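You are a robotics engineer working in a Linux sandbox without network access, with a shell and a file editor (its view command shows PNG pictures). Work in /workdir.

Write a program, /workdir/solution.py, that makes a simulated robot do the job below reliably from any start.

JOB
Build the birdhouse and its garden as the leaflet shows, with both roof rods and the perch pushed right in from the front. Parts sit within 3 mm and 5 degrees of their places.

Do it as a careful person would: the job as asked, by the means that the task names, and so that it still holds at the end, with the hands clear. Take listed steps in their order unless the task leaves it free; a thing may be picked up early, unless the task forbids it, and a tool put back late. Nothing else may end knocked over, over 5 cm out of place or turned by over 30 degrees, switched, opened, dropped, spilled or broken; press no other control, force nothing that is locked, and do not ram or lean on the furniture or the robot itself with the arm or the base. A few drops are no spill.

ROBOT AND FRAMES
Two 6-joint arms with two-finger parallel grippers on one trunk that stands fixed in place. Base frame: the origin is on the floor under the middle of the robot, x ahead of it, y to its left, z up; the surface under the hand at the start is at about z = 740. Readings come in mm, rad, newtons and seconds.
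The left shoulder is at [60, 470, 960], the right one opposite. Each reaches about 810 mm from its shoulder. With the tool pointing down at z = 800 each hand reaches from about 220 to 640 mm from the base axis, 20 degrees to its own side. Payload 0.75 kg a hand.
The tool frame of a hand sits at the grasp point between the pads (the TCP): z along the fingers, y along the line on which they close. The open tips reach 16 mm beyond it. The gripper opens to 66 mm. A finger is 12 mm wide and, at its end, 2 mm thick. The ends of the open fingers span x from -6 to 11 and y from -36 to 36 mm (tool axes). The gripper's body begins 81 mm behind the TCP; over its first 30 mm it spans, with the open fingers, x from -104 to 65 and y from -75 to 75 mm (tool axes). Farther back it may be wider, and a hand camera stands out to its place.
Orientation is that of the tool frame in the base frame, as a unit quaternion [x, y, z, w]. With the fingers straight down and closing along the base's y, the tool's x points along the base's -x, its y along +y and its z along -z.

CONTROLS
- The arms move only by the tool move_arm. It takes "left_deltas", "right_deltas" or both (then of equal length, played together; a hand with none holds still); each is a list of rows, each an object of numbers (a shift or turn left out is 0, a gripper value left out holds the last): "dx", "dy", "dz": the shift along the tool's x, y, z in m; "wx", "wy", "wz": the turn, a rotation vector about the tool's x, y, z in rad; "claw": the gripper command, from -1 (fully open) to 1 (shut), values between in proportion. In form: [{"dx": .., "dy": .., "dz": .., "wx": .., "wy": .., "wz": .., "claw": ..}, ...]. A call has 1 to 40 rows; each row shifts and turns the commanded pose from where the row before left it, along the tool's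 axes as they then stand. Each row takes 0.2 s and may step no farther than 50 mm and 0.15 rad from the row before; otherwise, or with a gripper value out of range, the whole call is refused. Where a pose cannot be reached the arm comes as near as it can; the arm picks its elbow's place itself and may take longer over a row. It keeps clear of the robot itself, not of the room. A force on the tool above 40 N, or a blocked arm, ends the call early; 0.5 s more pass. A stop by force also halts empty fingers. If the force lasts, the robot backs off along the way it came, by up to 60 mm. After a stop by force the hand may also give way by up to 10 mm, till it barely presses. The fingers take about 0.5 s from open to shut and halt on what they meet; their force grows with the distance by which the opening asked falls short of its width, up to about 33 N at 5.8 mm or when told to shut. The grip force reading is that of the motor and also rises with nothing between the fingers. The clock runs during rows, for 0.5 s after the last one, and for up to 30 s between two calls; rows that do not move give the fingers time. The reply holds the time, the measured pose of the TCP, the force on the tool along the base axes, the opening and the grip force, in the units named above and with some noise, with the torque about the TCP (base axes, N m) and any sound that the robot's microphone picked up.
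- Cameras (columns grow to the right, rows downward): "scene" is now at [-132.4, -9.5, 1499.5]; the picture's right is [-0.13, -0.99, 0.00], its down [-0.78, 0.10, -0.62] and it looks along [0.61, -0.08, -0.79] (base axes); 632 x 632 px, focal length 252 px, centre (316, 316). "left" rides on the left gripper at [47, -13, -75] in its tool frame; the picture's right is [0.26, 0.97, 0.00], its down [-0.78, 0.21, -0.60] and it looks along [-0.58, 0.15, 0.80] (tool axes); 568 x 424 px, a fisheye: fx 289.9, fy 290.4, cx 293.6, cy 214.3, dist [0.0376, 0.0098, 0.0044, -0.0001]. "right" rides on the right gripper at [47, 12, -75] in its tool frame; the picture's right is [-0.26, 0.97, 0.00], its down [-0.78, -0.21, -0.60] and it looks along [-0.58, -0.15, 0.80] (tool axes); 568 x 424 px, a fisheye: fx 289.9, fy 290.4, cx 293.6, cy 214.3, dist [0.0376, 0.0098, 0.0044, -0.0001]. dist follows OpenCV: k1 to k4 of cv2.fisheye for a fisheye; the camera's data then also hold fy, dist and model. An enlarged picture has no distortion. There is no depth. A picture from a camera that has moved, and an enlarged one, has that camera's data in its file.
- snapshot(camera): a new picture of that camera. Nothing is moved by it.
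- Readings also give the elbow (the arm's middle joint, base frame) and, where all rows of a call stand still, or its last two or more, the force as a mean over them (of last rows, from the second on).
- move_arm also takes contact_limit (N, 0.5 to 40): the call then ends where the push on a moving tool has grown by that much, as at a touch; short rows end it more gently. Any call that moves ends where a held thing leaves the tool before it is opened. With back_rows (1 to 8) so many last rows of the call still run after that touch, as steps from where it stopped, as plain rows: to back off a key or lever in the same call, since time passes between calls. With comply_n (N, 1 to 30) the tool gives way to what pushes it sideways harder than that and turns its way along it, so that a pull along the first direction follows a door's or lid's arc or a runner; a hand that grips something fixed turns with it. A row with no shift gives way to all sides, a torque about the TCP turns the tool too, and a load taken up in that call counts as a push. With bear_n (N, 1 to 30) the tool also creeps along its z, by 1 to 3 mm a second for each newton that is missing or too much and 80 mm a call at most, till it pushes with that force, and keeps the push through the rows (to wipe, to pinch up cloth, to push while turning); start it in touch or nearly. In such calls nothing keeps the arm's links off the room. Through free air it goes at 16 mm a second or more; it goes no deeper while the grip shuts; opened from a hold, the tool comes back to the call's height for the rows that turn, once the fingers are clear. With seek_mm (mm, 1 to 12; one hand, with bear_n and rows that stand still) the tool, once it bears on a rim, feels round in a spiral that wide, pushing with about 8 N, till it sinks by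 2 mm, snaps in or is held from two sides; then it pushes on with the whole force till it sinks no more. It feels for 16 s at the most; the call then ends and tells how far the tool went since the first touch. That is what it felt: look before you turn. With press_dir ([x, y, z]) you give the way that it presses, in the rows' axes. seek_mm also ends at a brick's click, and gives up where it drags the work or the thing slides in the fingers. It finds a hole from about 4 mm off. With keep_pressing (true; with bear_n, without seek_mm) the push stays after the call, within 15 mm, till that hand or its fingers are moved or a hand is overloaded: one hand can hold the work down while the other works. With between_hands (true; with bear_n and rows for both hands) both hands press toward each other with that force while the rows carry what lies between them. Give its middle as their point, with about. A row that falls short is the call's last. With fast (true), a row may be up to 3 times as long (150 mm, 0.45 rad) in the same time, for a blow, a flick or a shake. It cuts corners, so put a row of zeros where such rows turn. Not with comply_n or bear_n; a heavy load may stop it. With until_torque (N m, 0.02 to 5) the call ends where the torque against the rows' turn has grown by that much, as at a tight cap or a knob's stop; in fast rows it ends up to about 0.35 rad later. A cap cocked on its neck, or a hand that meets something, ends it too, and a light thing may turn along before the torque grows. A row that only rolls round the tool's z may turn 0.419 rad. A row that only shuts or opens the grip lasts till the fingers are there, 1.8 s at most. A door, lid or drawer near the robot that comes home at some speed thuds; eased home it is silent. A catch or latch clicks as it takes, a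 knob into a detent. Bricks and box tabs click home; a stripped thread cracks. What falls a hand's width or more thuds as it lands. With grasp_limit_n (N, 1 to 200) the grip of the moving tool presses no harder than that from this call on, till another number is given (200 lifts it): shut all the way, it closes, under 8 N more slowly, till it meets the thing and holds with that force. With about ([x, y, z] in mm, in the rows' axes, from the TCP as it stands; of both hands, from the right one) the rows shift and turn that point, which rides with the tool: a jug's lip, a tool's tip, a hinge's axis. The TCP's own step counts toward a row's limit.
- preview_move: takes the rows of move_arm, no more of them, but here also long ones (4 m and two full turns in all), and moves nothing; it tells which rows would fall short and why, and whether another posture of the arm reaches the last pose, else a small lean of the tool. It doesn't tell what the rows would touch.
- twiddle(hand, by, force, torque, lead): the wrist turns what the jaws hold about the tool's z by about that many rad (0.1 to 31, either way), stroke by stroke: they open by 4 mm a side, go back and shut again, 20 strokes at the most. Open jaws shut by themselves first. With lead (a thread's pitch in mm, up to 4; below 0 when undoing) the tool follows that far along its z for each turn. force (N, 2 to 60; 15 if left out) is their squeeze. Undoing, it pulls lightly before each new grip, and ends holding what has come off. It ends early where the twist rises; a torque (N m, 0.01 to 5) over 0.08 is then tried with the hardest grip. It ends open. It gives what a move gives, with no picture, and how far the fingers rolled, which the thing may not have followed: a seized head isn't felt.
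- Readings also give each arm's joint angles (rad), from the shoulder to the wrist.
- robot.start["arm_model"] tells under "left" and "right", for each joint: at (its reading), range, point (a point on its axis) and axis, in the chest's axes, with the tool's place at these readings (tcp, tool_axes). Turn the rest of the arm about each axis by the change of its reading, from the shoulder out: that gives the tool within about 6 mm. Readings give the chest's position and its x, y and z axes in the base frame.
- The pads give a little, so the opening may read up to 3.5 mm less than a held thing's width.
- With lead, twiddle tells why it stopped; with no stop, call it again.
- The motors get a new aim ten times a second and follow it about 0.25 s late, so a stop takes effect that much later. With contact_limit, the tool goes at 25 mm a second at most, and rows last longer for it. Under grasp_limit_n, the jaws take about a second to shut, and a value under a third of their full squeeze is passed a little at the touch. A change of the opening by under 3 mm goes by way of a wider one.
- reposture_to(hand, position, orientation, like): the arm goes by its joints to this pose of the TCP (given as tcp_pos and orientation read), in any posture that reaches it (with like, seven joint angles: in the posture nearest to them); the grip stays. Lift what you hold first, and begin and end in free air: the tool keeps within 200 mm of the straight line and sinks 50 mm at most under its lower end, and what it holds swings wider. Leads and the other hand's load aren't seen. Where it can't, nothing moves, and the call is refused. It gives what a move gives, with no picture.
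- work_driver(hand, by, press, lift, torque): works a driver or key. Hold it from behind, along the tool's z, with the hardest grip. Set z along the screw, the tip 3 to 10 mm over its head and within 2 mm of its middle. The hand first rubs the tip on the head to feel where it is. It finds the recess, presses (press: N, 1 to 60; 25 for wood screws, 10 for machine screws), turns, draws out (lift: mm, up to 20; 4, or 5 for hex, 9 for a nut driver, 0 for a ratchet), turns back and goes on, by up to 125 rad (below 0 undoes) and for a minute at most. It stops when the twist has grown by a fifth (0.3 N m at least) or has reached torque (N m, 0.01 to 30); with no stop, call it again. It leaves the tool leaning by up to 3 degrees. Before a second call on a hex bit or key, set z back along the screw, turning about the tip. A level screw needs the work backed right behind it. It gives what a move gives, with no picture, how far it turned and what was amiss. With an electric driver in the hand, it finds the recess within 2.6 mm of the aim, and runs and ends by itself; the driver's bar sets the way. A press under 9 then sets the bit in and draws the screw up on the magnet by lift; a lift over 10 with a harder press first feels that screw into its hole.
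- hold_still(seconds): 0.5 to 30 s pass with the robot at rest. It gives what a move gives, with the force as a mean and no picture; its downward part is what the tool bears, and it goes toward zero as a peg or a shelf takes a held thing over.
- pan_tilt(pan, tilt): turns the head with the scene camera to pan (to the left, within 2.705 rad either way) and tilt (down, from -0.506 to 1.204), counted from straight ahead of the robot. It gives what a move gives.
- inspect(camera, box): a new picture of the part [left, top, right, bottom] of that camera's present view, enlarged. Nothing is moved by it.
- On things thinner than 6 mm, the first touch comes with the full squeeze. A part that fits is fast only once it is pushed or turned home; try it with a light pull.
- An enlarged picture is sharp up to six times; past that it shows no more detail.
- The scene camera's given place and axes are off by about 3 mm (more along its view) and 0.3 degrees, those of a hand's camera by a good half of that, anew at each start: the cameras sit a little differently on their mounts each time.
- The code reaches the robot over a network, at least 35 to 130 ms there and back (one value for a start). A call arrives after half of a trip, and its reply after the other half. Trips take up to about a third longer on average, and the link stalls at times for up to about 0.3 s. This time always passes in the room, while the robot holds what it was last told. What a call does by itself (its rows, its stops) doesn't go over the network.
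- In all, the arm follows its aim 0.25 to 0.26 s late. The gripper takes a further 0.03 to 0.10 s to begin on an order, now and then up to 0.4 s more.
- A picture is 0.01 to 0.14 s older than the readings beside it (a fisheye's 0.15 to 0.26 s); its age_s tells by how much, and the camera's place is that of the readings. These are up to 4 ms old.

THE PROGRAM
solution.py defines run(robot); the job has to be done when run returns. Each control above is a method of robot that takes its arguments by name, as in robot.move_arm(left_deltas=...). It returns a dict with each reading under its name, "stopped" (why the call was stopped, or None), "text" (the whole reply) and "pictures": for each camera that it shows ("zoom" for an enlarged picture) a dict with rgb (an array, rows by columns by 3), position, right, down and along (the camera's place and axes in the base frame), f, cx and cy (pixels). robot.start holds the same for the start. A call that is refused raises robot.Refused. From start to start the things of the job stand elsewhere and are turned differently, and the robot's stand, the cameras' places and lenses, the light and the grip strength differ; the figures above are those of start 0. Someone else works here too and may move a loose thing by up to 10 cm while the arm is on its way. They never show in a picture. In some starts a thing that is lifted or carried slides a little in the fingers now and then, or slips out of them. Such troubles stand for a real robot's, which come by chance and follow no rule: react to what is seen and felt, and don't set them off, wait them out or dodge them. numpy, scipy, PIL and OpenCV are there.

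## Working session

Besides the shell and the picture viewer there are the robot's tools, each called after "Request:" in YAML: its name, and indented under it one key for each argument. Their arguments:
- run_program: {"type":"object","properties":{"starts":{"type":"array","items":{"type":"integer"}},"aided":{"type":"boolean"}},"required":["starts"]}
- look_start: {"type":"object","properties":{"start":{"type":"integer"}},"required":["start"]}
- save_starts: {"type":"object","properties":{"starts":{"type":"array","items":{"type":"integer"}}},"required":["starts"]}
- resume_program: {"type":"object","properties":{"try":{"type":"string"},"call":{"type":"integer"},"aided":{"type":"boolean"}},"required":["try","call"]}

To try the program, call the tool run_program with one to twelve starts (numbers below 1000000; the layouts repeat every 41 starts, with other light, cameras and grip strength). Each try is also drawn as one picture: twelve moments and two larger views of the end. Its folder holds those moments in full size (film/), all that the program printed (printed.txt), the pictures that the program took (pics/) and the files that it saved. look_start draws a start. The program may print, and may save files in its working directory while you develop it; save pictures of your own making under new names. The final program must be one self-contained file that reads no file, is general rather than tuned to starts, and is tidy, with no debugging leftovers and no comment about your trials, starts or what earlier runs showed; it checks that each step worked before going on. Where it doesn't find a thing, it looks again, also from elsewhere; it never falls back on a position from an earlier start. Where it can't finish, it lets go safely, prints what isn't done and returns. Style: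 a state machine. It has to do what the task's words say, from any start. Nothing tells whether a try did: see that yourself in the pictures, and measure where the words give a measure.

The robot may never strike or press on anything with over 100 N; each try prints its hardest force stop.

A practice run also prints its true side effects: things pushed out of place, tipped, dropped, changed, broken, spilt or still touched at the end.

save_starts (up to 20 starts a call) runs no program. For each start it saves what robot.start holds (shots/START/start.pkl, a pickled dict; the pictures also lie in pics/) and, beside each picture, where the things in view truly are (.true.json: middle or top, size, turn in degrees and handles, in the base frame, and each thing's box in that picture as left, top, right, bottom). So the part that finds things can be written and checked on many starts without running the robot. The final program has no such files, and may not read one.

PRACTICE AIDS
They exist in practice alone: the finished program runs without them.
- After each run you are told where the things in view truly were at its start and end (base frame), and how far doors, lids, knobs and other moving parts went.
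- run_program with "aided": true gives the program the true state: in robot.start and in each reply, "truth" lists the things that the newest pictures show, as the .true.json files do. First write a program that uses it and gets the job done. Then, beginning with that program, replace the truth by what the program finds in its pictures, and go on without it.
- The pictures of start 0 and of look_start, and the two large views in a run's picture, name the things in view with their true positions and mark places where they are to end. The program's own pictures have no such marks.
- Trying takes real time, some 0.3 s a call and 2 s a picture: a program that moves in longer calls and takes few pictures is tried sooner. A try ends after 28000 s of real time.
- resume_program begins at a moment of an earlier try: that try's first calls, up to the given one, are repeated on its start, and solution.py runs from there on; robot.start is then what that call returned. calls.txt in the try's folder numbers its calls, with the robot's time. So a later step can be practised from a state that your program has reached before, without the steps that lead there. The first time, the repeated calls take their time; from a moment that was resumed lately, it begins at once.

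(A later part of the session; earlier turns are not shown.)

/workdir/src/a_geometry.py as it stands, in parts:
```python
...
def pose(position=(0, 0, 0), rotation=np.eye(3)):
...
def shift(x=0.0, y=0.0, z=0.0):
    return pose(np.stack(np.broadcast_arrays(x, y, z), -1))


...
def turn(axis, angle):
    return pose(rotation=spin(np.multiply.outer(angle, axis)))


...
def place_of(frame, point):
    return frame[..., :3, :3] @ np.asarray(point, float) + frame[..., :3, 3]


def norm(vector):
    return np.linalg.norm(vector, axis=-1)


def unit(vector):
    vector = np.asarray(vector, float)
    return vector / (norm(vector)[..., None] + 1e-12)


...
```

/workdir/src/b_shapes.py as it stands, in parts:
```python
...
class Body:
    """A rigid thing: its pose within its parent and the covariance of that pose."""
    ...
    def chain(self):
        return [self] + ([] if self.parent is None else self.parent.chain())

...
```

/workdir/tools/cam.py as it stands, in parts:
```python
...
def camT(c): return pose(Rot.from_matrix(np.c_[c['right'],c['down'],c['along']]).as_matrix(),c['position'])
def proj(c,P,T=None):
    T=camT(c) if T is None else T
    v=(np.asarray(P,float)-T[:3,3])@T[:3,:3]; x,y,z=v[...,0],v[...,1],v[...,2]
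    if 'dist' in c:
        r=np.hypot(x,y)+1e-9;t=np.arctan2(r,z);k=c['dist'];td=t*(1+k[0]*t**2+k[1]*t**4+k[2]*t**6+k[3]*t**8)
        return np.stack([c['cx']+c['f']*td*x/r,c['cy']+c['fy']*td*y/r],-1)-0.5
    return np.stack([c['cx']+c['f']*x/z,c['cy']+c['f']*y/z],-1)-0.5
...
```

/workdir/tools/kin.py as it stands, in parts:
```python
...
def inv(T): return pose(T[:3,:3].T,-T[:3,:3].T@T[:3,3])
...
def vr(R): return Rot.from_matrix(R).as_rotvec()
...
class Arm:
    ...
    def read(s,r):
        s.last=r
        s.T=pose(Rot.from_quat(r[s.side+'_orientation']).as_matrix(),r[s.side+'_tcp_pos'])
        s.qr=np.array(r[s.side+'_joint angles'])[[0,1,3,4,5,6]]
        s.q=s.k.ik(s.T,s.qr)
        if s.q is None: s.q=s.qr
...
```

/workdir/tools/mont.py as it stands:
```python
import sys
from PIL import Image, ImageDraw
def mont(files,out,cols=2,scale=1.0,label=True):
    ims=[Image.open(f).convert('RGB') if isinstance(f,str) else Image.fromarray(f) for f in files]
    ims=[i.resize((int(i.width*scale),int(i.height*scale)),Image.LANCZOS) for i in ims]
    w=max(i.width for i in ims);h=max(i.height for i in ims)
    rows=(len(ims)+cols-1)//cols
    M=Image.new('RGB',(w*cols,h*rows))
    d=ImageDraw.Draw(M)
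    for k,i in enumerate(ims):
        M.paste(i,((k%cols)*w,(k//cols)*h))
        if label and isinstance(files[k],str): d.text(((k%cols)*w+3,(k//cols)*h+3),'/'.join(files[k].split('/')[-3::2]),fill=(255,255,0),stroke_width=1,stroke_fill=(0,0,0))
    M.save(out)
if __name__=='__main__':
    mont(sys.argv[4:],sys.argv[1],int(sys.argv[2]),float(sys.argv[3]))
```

View /workdir/v/a.png

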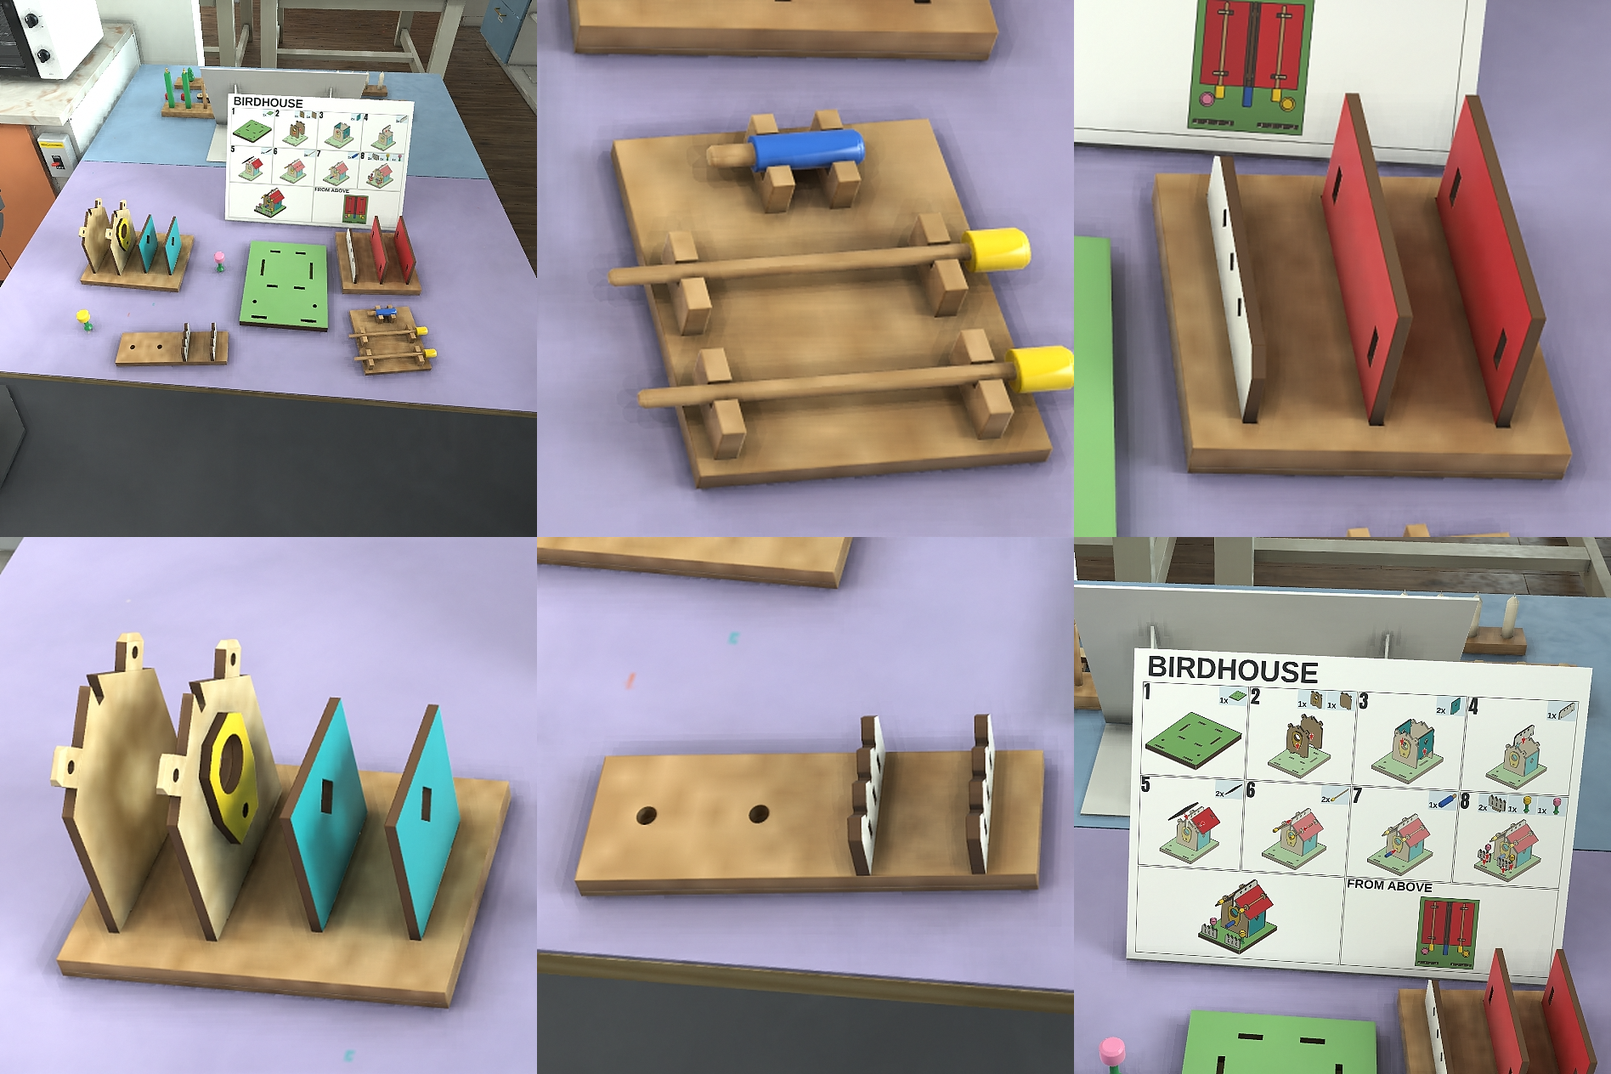

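```bash
cd /workdir && cat > exp/aim.py <<'EOF'
import sys; sys.path.insert(0,'tools')
from cam import *
import pickle, json
np.set_printoptions(precision=5,suppress=True,linewidth=160)
s=pickle.load(open('runs/011_start6/shots.pkl','rb'))
st=pickle.load(open('shots/6/start.pkl','rb'))
print({k:v for k,v in s[8]['pic'].items() if k!='rgb'})
print({k:v for k,v in s[7]['pic'].items() if k!='rgb'})
print({k:v for k,v in s[1]['pic'].items() if k!='rgb'})
print({k:v for k,v in st['pictures']['scene'].items() if k!='rgb'})
def ray(c,u):
    x=(u[0]-c['cx'])/c['f'];y=(u[1]-c['cy'])/c.get('fy',c['f'])
    if 'dist' not in c: v=np.array([x,y,1]);return v/np.linalg.norm(v)
    td=np.hypot(x,y);t=td;k=c['dist']
    for i in range(30): t=td/(1+k[0]*t**2+k[1]*t**4+k[2]*t**6+k[3]*t**8)
    return np.array([x/td*np.sin(t),y/td*np.sin(t),np.cos(t)])
for i in (0,1,3,8,10,12):
    c=st['pictures']['scene'] if s[i]['cam']=='scene' else s[i-1]['pic']
    A=inv(camT(c))@camT(s[i]['pic']);b=s[i]['box']
    print(i,np.array(b),s[i]['pic']['f']);print(A[:3]);print(' centre',ray(c,[(b[0]+b[2])/2,(b[1]+b[3])/2]), vr(A[:3,:3]))
for i in (7,9,11): print(inv(s[i]['right'][0])@camT(s[i]['pic']))
for k in range(20):
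    st=pickle.load(open(f'shots/{k}/start.pkl','rb'));c=st['pictures']['scene']
    g=np.array([(x,y,740) for x in range(300,700,10) for y in range(-400,500,10)]);u=np.round(proj(c,g)).astype(int)
    px=c['rgb'][u[:,1],u[:,0]].astype(int);m=(px[:,2]>px[:,1]+8)&(px[:,0]>100)
    out=[np.median(px[m],0)]
    for cam in ('left','right'):
        px=st['pictures'][cam]['rgb'].reshape(-1,3).astype(int);m=(px[:,2]>px[:,1]+8)&(px[:,0]>100);out.append(np.median(px[m],0))
    T=pose(Rot.from_quat(st['left_orientation']).as_matrix(),st['left_tcp_pos']);M=inv(T)@camT(st['pictures']['left'])
    print(k,*out,M[:3,3].round(1),M[:3,2].round(3),st['pictures']['left']['f'],st['pictures']['left']['rgb'].shape)
EOF
python3 exp/aim.py
```

```text
{'position': array([ 299.6, -181.2,  900.5]), 'right': array([ 0.2534,  0.9672, -0.0201]), 'down': array([ 0.7862, -0.1938,  0.5869]), 'along': array([ 0.5637, -0.1645, -0.8094]), 'f': 416.5, 'cx': 256.5, 'cy': 419.8, 'age_s': 0.219}
{'position': array([ 299.5, -181.3,  900.7]), 'right': array([ 0.2532,  0.9672, -0.0202]), 'down': array([ 0.7862, -0.1936,  0.5869]), 'along': array([ 0.5636, -0.1645, -0.8095]), 'f': 289.9, 'cx': 293.6, 'cy': 214.3, 'fy': 290.4, 'dist': array([ 0.0376,  0.0098,  0.0044, -0.0001]), 'model': 'fisheye', 'age_s': 0.225}
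{'position': array([-123.3,    6.4, 1514. ]), 'right': array([ 0.0764, -0.9971,  0.    ]), 'down': array([-0.6615, -0.0507, -0.7482]), 'along': array([ 0.746 ,  0.0572, -0.6635]), 'f': 2795.2, 'cx': -451.9, 'cy': -572.1, 'age_s': 0.033}
{'position': array([-123.3,    6.4, 1514. ]), 'right': array([ 0.0765, -0.9971,  0.    ]), 'down': array([-0.6615, -0.0507, -0.7482]), 'along': array([ 0.746 ,  0.0572, -0.6634]), 'f': 277.7, 'cx': 316.0, 'cy': 316.0, 'age_s': 0.053}
0 [151.48986 195.44807 486.8808  530.83901] 523.4
[[ 1.      -0.00003  0.00004  0.     ]
 [ 0.00003  1.       0.       0.     ]
 [-0.00004  0.       1.       0.     ]]
 centre [0.01131 0.16736 0.98583] [-0.       0.00004  0.00003]
1 [360.92768 372.89374 423.67839 435.64445] 2795.2
[[ 1.      -0.00003  0.00004  0.     ]
 [ 0.00003  1.       0.00004  0.     ]
 [-0.00004 -0.00004  1.       0.     ]]
 centre [0.25332 0.29304 0.92193] [-0.00004  0.00004  0.00003]
3 [192.69144 304.17941 276.87947 388.36744] 2084.8
[[ 1.      -0.00003  0.00004  0.     ]
 [ 0.00003  1.       0.       0.     ]
 [-0.00004  0.       1.       0.     ]]
 centre [-0.27917  0.10406  0.95459] [-0.       0.00004  0.00003]
8 [155.56672   0.      455.56672 300.     ] 416.5
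[[ 1.      -0.0002  -0.       0.12608]
 [ 0.0002   1.       0.00005 -0.0581 ]
 [ 0.      -0.00005  1.       0.20181]]
 centre [ 0.04085 -0.21914  0.97484] [-0.00005 -0.       0.0002 ]
10 [133.30164   0.      433.30164 300.     ] 416.7
[[ 1.      -0.00105 -0.00058  0.02089]
 [ 0.00105  1.      -0.00045  0.02869]
 [ 0.00058  0.00045  1.       0.09349]]
 centre [-0.03516 -0.21916  0.97506] [ 0.00045 -0.00058  0.00105]
12 [113.63967   0.      413.63967 300.     ] 411.6
[[ 1.       0.00001  0.00025  0.     ]
 [-0.00001  1.       0.00006  0.     ]
 [-0.00025 -0.00006  1.       0.     ]]
 centre [-0.10209 -0.21874  0.97043] [-0.00006  0.00025 -0.00001]
[[ -0.25728  -0.77477  -0.57753  46.59851]
 [  0.96634  -0.20619  -0.15388  12.78231]
 [  0.00015  -0.59768   0.80174 -74.78557]
 [  0.        0.        0.        1.     ]]
[[ -0.25726  -0.77434  -0.57812  46.74979]
 [  0.96634  -0.20728  -0.15238  12.98813]
 [ -0.00184  -0.59786   0.8016  -75.55399]
 [  0.        0.        0.        1.     ]]
[[ -0.257    -0.77447  -0.57805  47.07356]
 [  0.96641  -0.2071   -0.15218  12.95467]
 [ -0.00185  -0.59774   0.80168 -75.20762]
 [  0.        0.        0.        1.     ]]
0 [168. 152. 184.] [200. 193. 233.] [204. 205. 248.] [ 47.8 -11.7 -75.6] [-0.578  0.152  0.802] 289.9 (424, 568, 3)
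1 [211. 198. 231.] [193. 181. 207.] [192. 180. 212.] [ 47.6 -12.8 -75.8] [-0.574  0.153  0.804] 289.9 (424, 568, 3)
2 [159. 157. 191.] [240. 237. 250.] [206. 197. 227.] [ 46.6 -13.1 -76. ] [-0.577  0.153  0.802] 289.9 (424, 568, 3)
3 [202. 168. 191.] [194. 178. 209.] [170. 158. 191.] [ 47.5 -12.2 -75.6] [-0.577  0.153  0.802] 289.9 (424, 568, 3)
4 [192. 177. 202.] [178. 169. 194.] [209. 196. 222.] [ 46.5 -13.  -75.9] [-0.575  0.153  0.804] 289.9 (424, 568, 3)
5 [161. 157. 195.] [228. 219. 242.] [192. 187. 222.] [ 47.5 -12.9 -75.9] [-0.577  0.152  0.802] 289.9 (424, 568, 3)
6 [144. 139. 167.] [212. 209. 248.] [166. 166. 202.] [ 46.6 -12.2 -75.8] [-0.577  0.153  0.802] 289.9 (424, 568, 3)
7 [194. 194. 238.] [200. 200. 239.] [218. 221. 254.] [ 47.1 -13.2 -75.9] [-0.577  0.154  0.802] 289.9 (424, 568, 3)
8 [226. 210. 244.] [206. 205. 240.] [172. 170. 200.] [ 46.5 -12.8 -75.8] [-0.576  0.154  0.803] 289.9 (424, 568, 3)
9 [182. 163. 187.] [246. 205. 220.] [189. 172. 196.] [ 46.8 -12.8 -75.8] [-0.578  0.152  0.802] 289.9 (424, 568, 3)
10 [196. 180. 206.] [219. 205. 231.] [210. 197. 223.] [ 47.8 -12.4 -75.7] [-0.577  0.152  0.802] 289.9 (424, 568, 3)
11 [149. 138. 159.] [225. 211. 240.] [186. 174. 196.] [ 48.1 -12.7 -76. ] [-0.576  0.154  0.803] 289.9 (424, 568, 3)
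12 [213. 202. 236.] [221. 213. 241.] [200. 195. 228.] [ 47.6 -12.4 -75.8] [-0.577  0.155  0.802] 289.9 (424, 568, 3)
13 [165. 151. 170.] [180. 168. 193.] [199. 183. 207.] [ 47.7 -12.9 -75.6] [-0.575  0.154  0.804] 289.9 (424, 568, 3)
14 [191. 184. 217.] [233. 220. 254.] [226. 214. 249.] [ 46.7 -13.1 -75.7] [-0.579  0.154  0.8  ] 289.9 (424, 568, 3)
15 [155. 147. 172.] [167. 160. 188.] [164. 157. 183.] [ 46.7 -13.1 -75.7] [-0.577  0.151  0.803] 289.9 (424, 568, 3)
16 [137. 136. 173.] [164. 167. 212.] [144. 146. 187.] [ 46.7 -12.8 -75.7] [-0.577  0.154  0.802] 289.9 (424, 568, 3)
17 [135. 130. 161.] [175. 170. 204.] [183. 183. 229.] [ 46.5 -11.7 -75.7] [-0.577  0.151  0.802] 289.9 (424, 568, 3)
18 [143. 134. 159.] [195. 187. 219.] [177. 167. 190.] [ 46.3 -11.9 -75.7] [-0.575  0.153  0.804] 289.9 (424, 568, 3)
19 [149. 142. 163.] [166. 156. 177.] [168. 159. 182.] [ 47.9 -13.3 -75.9] [-0.578  0.154  0.801] 289.9 (424, 568, 3)
```

```bash
cd /workdir && cat > src/c_world.py <<'EOF'


# Each holder's load: name, shape and place in the holder.
STOCK = {
    "wall holder": [("plain gable", "plain gable", shift(0, 81, 15)), ("entrance gable", "entrance gable", shift(0, 27, 15)),
                    ("second wall", "wall", shift(0, -27, 15)), ("first wall", "wall", shift(0, -81, 15))],
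    "roof holder": [("ridge", "ridge", shift(0, 54, 5)), ("first roof panel", "roof", shift(0, 0, 47)),
                    ("second roof panel", "roof", shift(0, -54, 47))],
    "rod rest": [("first rod", "rod", shift(-45, -52, 25)), ("second rod", "rod", shift(0, -52, 25)),
                 ("perch", "perch", None)],
    "garden holder": [("first fence", "fence", shift(0, -75, 15)), ("second fence", "fence", shift(0, -25, 15)),
                      ("pink tulip", "pink tulip", None), ("yellow tulip", "yellow tulip", None)],
}
WORK_LOW, WORK_HIGH = np.array([170, -540]), np.array([820, 600])


class World:
    """All bodies, as far as their places are known."""

    def __init__(self):
        self.things = {name: Body(name, SHAPES[name]) for name in ["floor", *STOCK, "leaflet"]}
        for holder, load in STOCK.items():
            for name, shape, place in load:
                self.things[name] = Body(name, SHAPES[shape], None if place is None else self[holder], place)
        self.links = []

    def __getitem__(self, name):
        return self.things[name]

    def known(self):
        return [thing for thing in self.things.values() if thing.known]

    def group(self, body):
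        """The things that move with a body."""
        return [thing for thing in self.things.values() if body in thing.chain()]

    def cast(self, eye, rays, without=()):
        """Distance and colour of what each ray meets first."""
        with np.errstate(divide="ignore"):
            depth = np.where(rays[:, 2] < -0.01, (TABLE_Z - eye[2]) / rays[:, 2], 1e5)
        spots = eye[:2] + rays[:, :2] * depth[:, None]
        colour = np.where(((spots > WORK_LOW) & (spots < WORK_HIGH)).all(1), CLOTH, NOTHING)
        for body in self.known() + self.links:
            if body in without:
                continue
            frame = body.pose
            way = place_of(frame, body.shape.middle) - eye
            clear = way @ way - body.shape.radius ** 2
            near = np.nonzero(rays @ way > (np.sqrt(clear) if clear > 0 else -np.inf))[0]
            if len(near):
                reach, paint = body.shape.cast((eye - frame[:3, 3]) @ frame[:3, :3], rays[near] @ frame[:3, :3])
                first = reach < depth[near]
                depth[near[first]], colour[near[first]] = reach[first], paint[first]
        return depth, colour
EOF
cat > build.py <<'EOF'
import glob,sys,re
def text(final=False):
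    out=[]
    for f in sorted(glob.glob('/workdir/src/*.py')):
        out.append(open(f).read().strip('\n'))
    s='\n\n\n'.join(out)+'\n'
    if final: s='\n'.join(l for l in s.split('\n') if not l.rstrip().endswith('#DBG'))
    return s
if __name__=='__main__':
    mode=sys.argv[1] if len(sys.argv)>1 else 'lib'
    open('/workdir/tools/sol.py','w').write(text())
    if mode=='final': open('/workdir/solution.py','w').write(text(True))
    elif mode=='dev': open('/workdir/solution.py','w').write("import sys; sys.path.insert(0,'/workdir/tools')\nfrom sol import *\n")
    elif mode!='lib': open('/workdir/solution.py','w').write("import sys; sys.path.insert(0,'/workdir/tools')\nfrom sol import *\n"+open(mode).read())
EOF
cat > exp/t1.py <<'EOF'
import sys,time; sys.path.insert(0,'tools')
t=time.time()
from sol import *
print(time.time()-t)
import pickle
from mont import mont
s=pickle.load(open('runs/011_start6/shots.pkl','rb'))
W=World()
for n,(x,y,z,a) in {'floor':(457,7,758,-91),'wall holder':(499,333,740,-1),'roof holder':(528,-186,740,3),'garden holder':(292,209,740,5),'rod rest':(344,-191,740,9),'pink tulip':(485,151,748,0),'yellow tulip':(324,384,748,0),'perch':(386,-169,765,9),'leaflet':(660,-48,740,0)}.items():
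    W[n].local=shift(x,y,z)@turn(Z,a*DEG)
pal=np.random.default_rng(1).integers(0,255,(20,3)).astype(np.uint8)
ims=[]
for i in (0,1,2,3,4,5):
    c=s[i]['pic'];R=np.c_[c['right'],c['down'],c['along']]
    u,v=np.meshgrid(np.arange(632),np.arange(632))
    rays=unit(np.stack([(u+.5-c['cx'])/c['f'],(v+.5-c['cy'])/c['f'],np.ones_like(u)],-1).reshape(-1,3)@R.T)
    t=time.time();d,k=W.cast(c['position'],rays);print(time.time()-t)
    k=k.reshape(632,632);d=d.reshape(632,632);im=c['rgb'].copy()
    e=(k!=np.roll(k,1,0))|(k!=np.roll(k,1,1))|(abs(d-np.roll(d,1,0))>8)|(abs(d-np.roll(d,1,1))>8);im[e]=(0,0,255);ims.append(im)
    for cl in range(15):
        m=cv2.erode((k==cl).astype(np.uint8),np.ones((7,7)))>0
        if m.sum()>10: print(i,cl,m.sum(),np.percentile(c['rgb'][m],[10,50,90],axis=0).astype(int).tolist())
mont(ims,'v/a.png',3,0.85)
EOF
python3 build.py && python3 exp/t1.py
```

```text
0.3162205219268799
0.09991860389709473
0 0 196639 [[55, 55, 48], [73, 75, 75], [206, 213, 218]]
0 2 115663 [[62, 65, 64], [165, 160, 191], [205, 200, 237]]
0 3 6220 [[140, 199, 122], [144, 203, 126], [147, 208, 129]]
0 5 1145 [[130, 108, 68], [162, 141, 96], [227, 207, 152]]
0 6 12621 [[94, 70, 46], [154, 122, 83], [205, 170, 118]]
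0 7 309 [[41, 111, 111], [56, 181, 185], [75, 195, 201]]
0 8 318 [[105, 35, 29], [143, 48, 45], [168, 72, 67]]
0 10 85 [[242, 210, 39], [255, 249, 75], [255, 255, 85]]
0 11 17 [[58, 113, 202], [61, 115, 207], [64, 116, 208]]
0 12 27 [[242, 163, 196], [255, 176, 212], [255, 177, 214]]
0 14 28204 [[130, 127, 104], [246, 251, 242], [255, 255, 254]]
0.4568345546722412
1 2 183841 [[127, 120, 138], [164, 158, 187], [180, 173, 206]]
1 6 184513 [[103, 83, 58], [168, 134, 92], [201, 165, 115]]
1 10 5362 [[128, 103, 27], [253, 225, 54], [255, 239, 104]]
1 11 4050 [[60, 96, 87], [65, 122, 216], [117, 126, 224]]
0.2188405990600586
2 2 150185 [[105, 96, 103], [149, 143, 170], [170, 171, 193]]
2 3 10994 [[131, 186, 113], [144, 202, 126], [149, 207, 131]]
2 4 9621 [[142, 52, 50], [200, 81, 79], [230, 231, 216]]
2 6 95983 [[88, 61, 42], [120, 91, 67], [176, 140, 98]]
2 8 25790 [[75, 37, 29], [146, 56, 50], [192, 83, 81]]
2 9 3184 [[110, 87, 60], [118, 96, 67], [178, 177, 164]]
2 14 61405 [[96, 54, 55], [235, 237, 227], [245, 249, 238]]
0.25508785247802734
3 0 813 [[111, 111, 103], [145, 151, 148], [221, 215, 252]]
3 2 230251 [[169, 164, 194], [198, 192, 229], [213, 207, 246]]
3 4 7704 [[70, 54, 37], [100, 86, 62], [213, 204, 230]]
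3 5 36537 [[104, 88, 56], [175, 154, 106], [250, 232, 179]]
3 6 60968 [[71, 64, 44], [149, 128, 89], [214, 178, 125]]
3 7 16716 [[44, 97, 89], [69, 183, 187], [87, 205, 211]]
3 10 2164 [[72, 53, 16], [124, 119, 40], [254, 244, 75]]
0.09740138053894043
4 2 287683 [[67, 70, 68], [174, 168, 201], [195, 188, 226]]
4 4 3409 [[66, 52, 40], [110, 89, 66], [157, 144, 167]]
4 6 87972 [[112, 89, 66], [182, 150, 104], [217, 180, 126]]
4 9 523 [[54, 42, 32], [91, 71, 53], [174, 172, 159]]
0.1529080867767334
5 0 108557 [[85, 78, 64], [131, 147, 143], [165, 170, 175]]
5 2 56279 [[116, 112, 134], [153, 148, 176], [179, 179, 205]]
5 3 13023 [[120, 173, 105], [132, 189, 115], [135, 192, 118]]
5 4 421 [[138, 47, 48], [179, 72, 71], [199, 205, 186]]
5 6 9424 [[75, 47, 32], [98, 73, 51], [138, 109, 77]]
5 8 4737 [[72, 28, 22], [130, 46, 42], [168, 70, 68]]
5 9 250 [[87, 70, 48], [105, 86, 60], [159, 157, 144]]
5 12 522 [[175, 112, 146], [237, 155, 187], [250, 162, 195]]
5 13 39 [[38, 86, 60], [63, 97, 87], [144, 154, 171]]
5 14 178736 [[111, 106, 81], [228, 234, 224], [242, 248, 238]]
```

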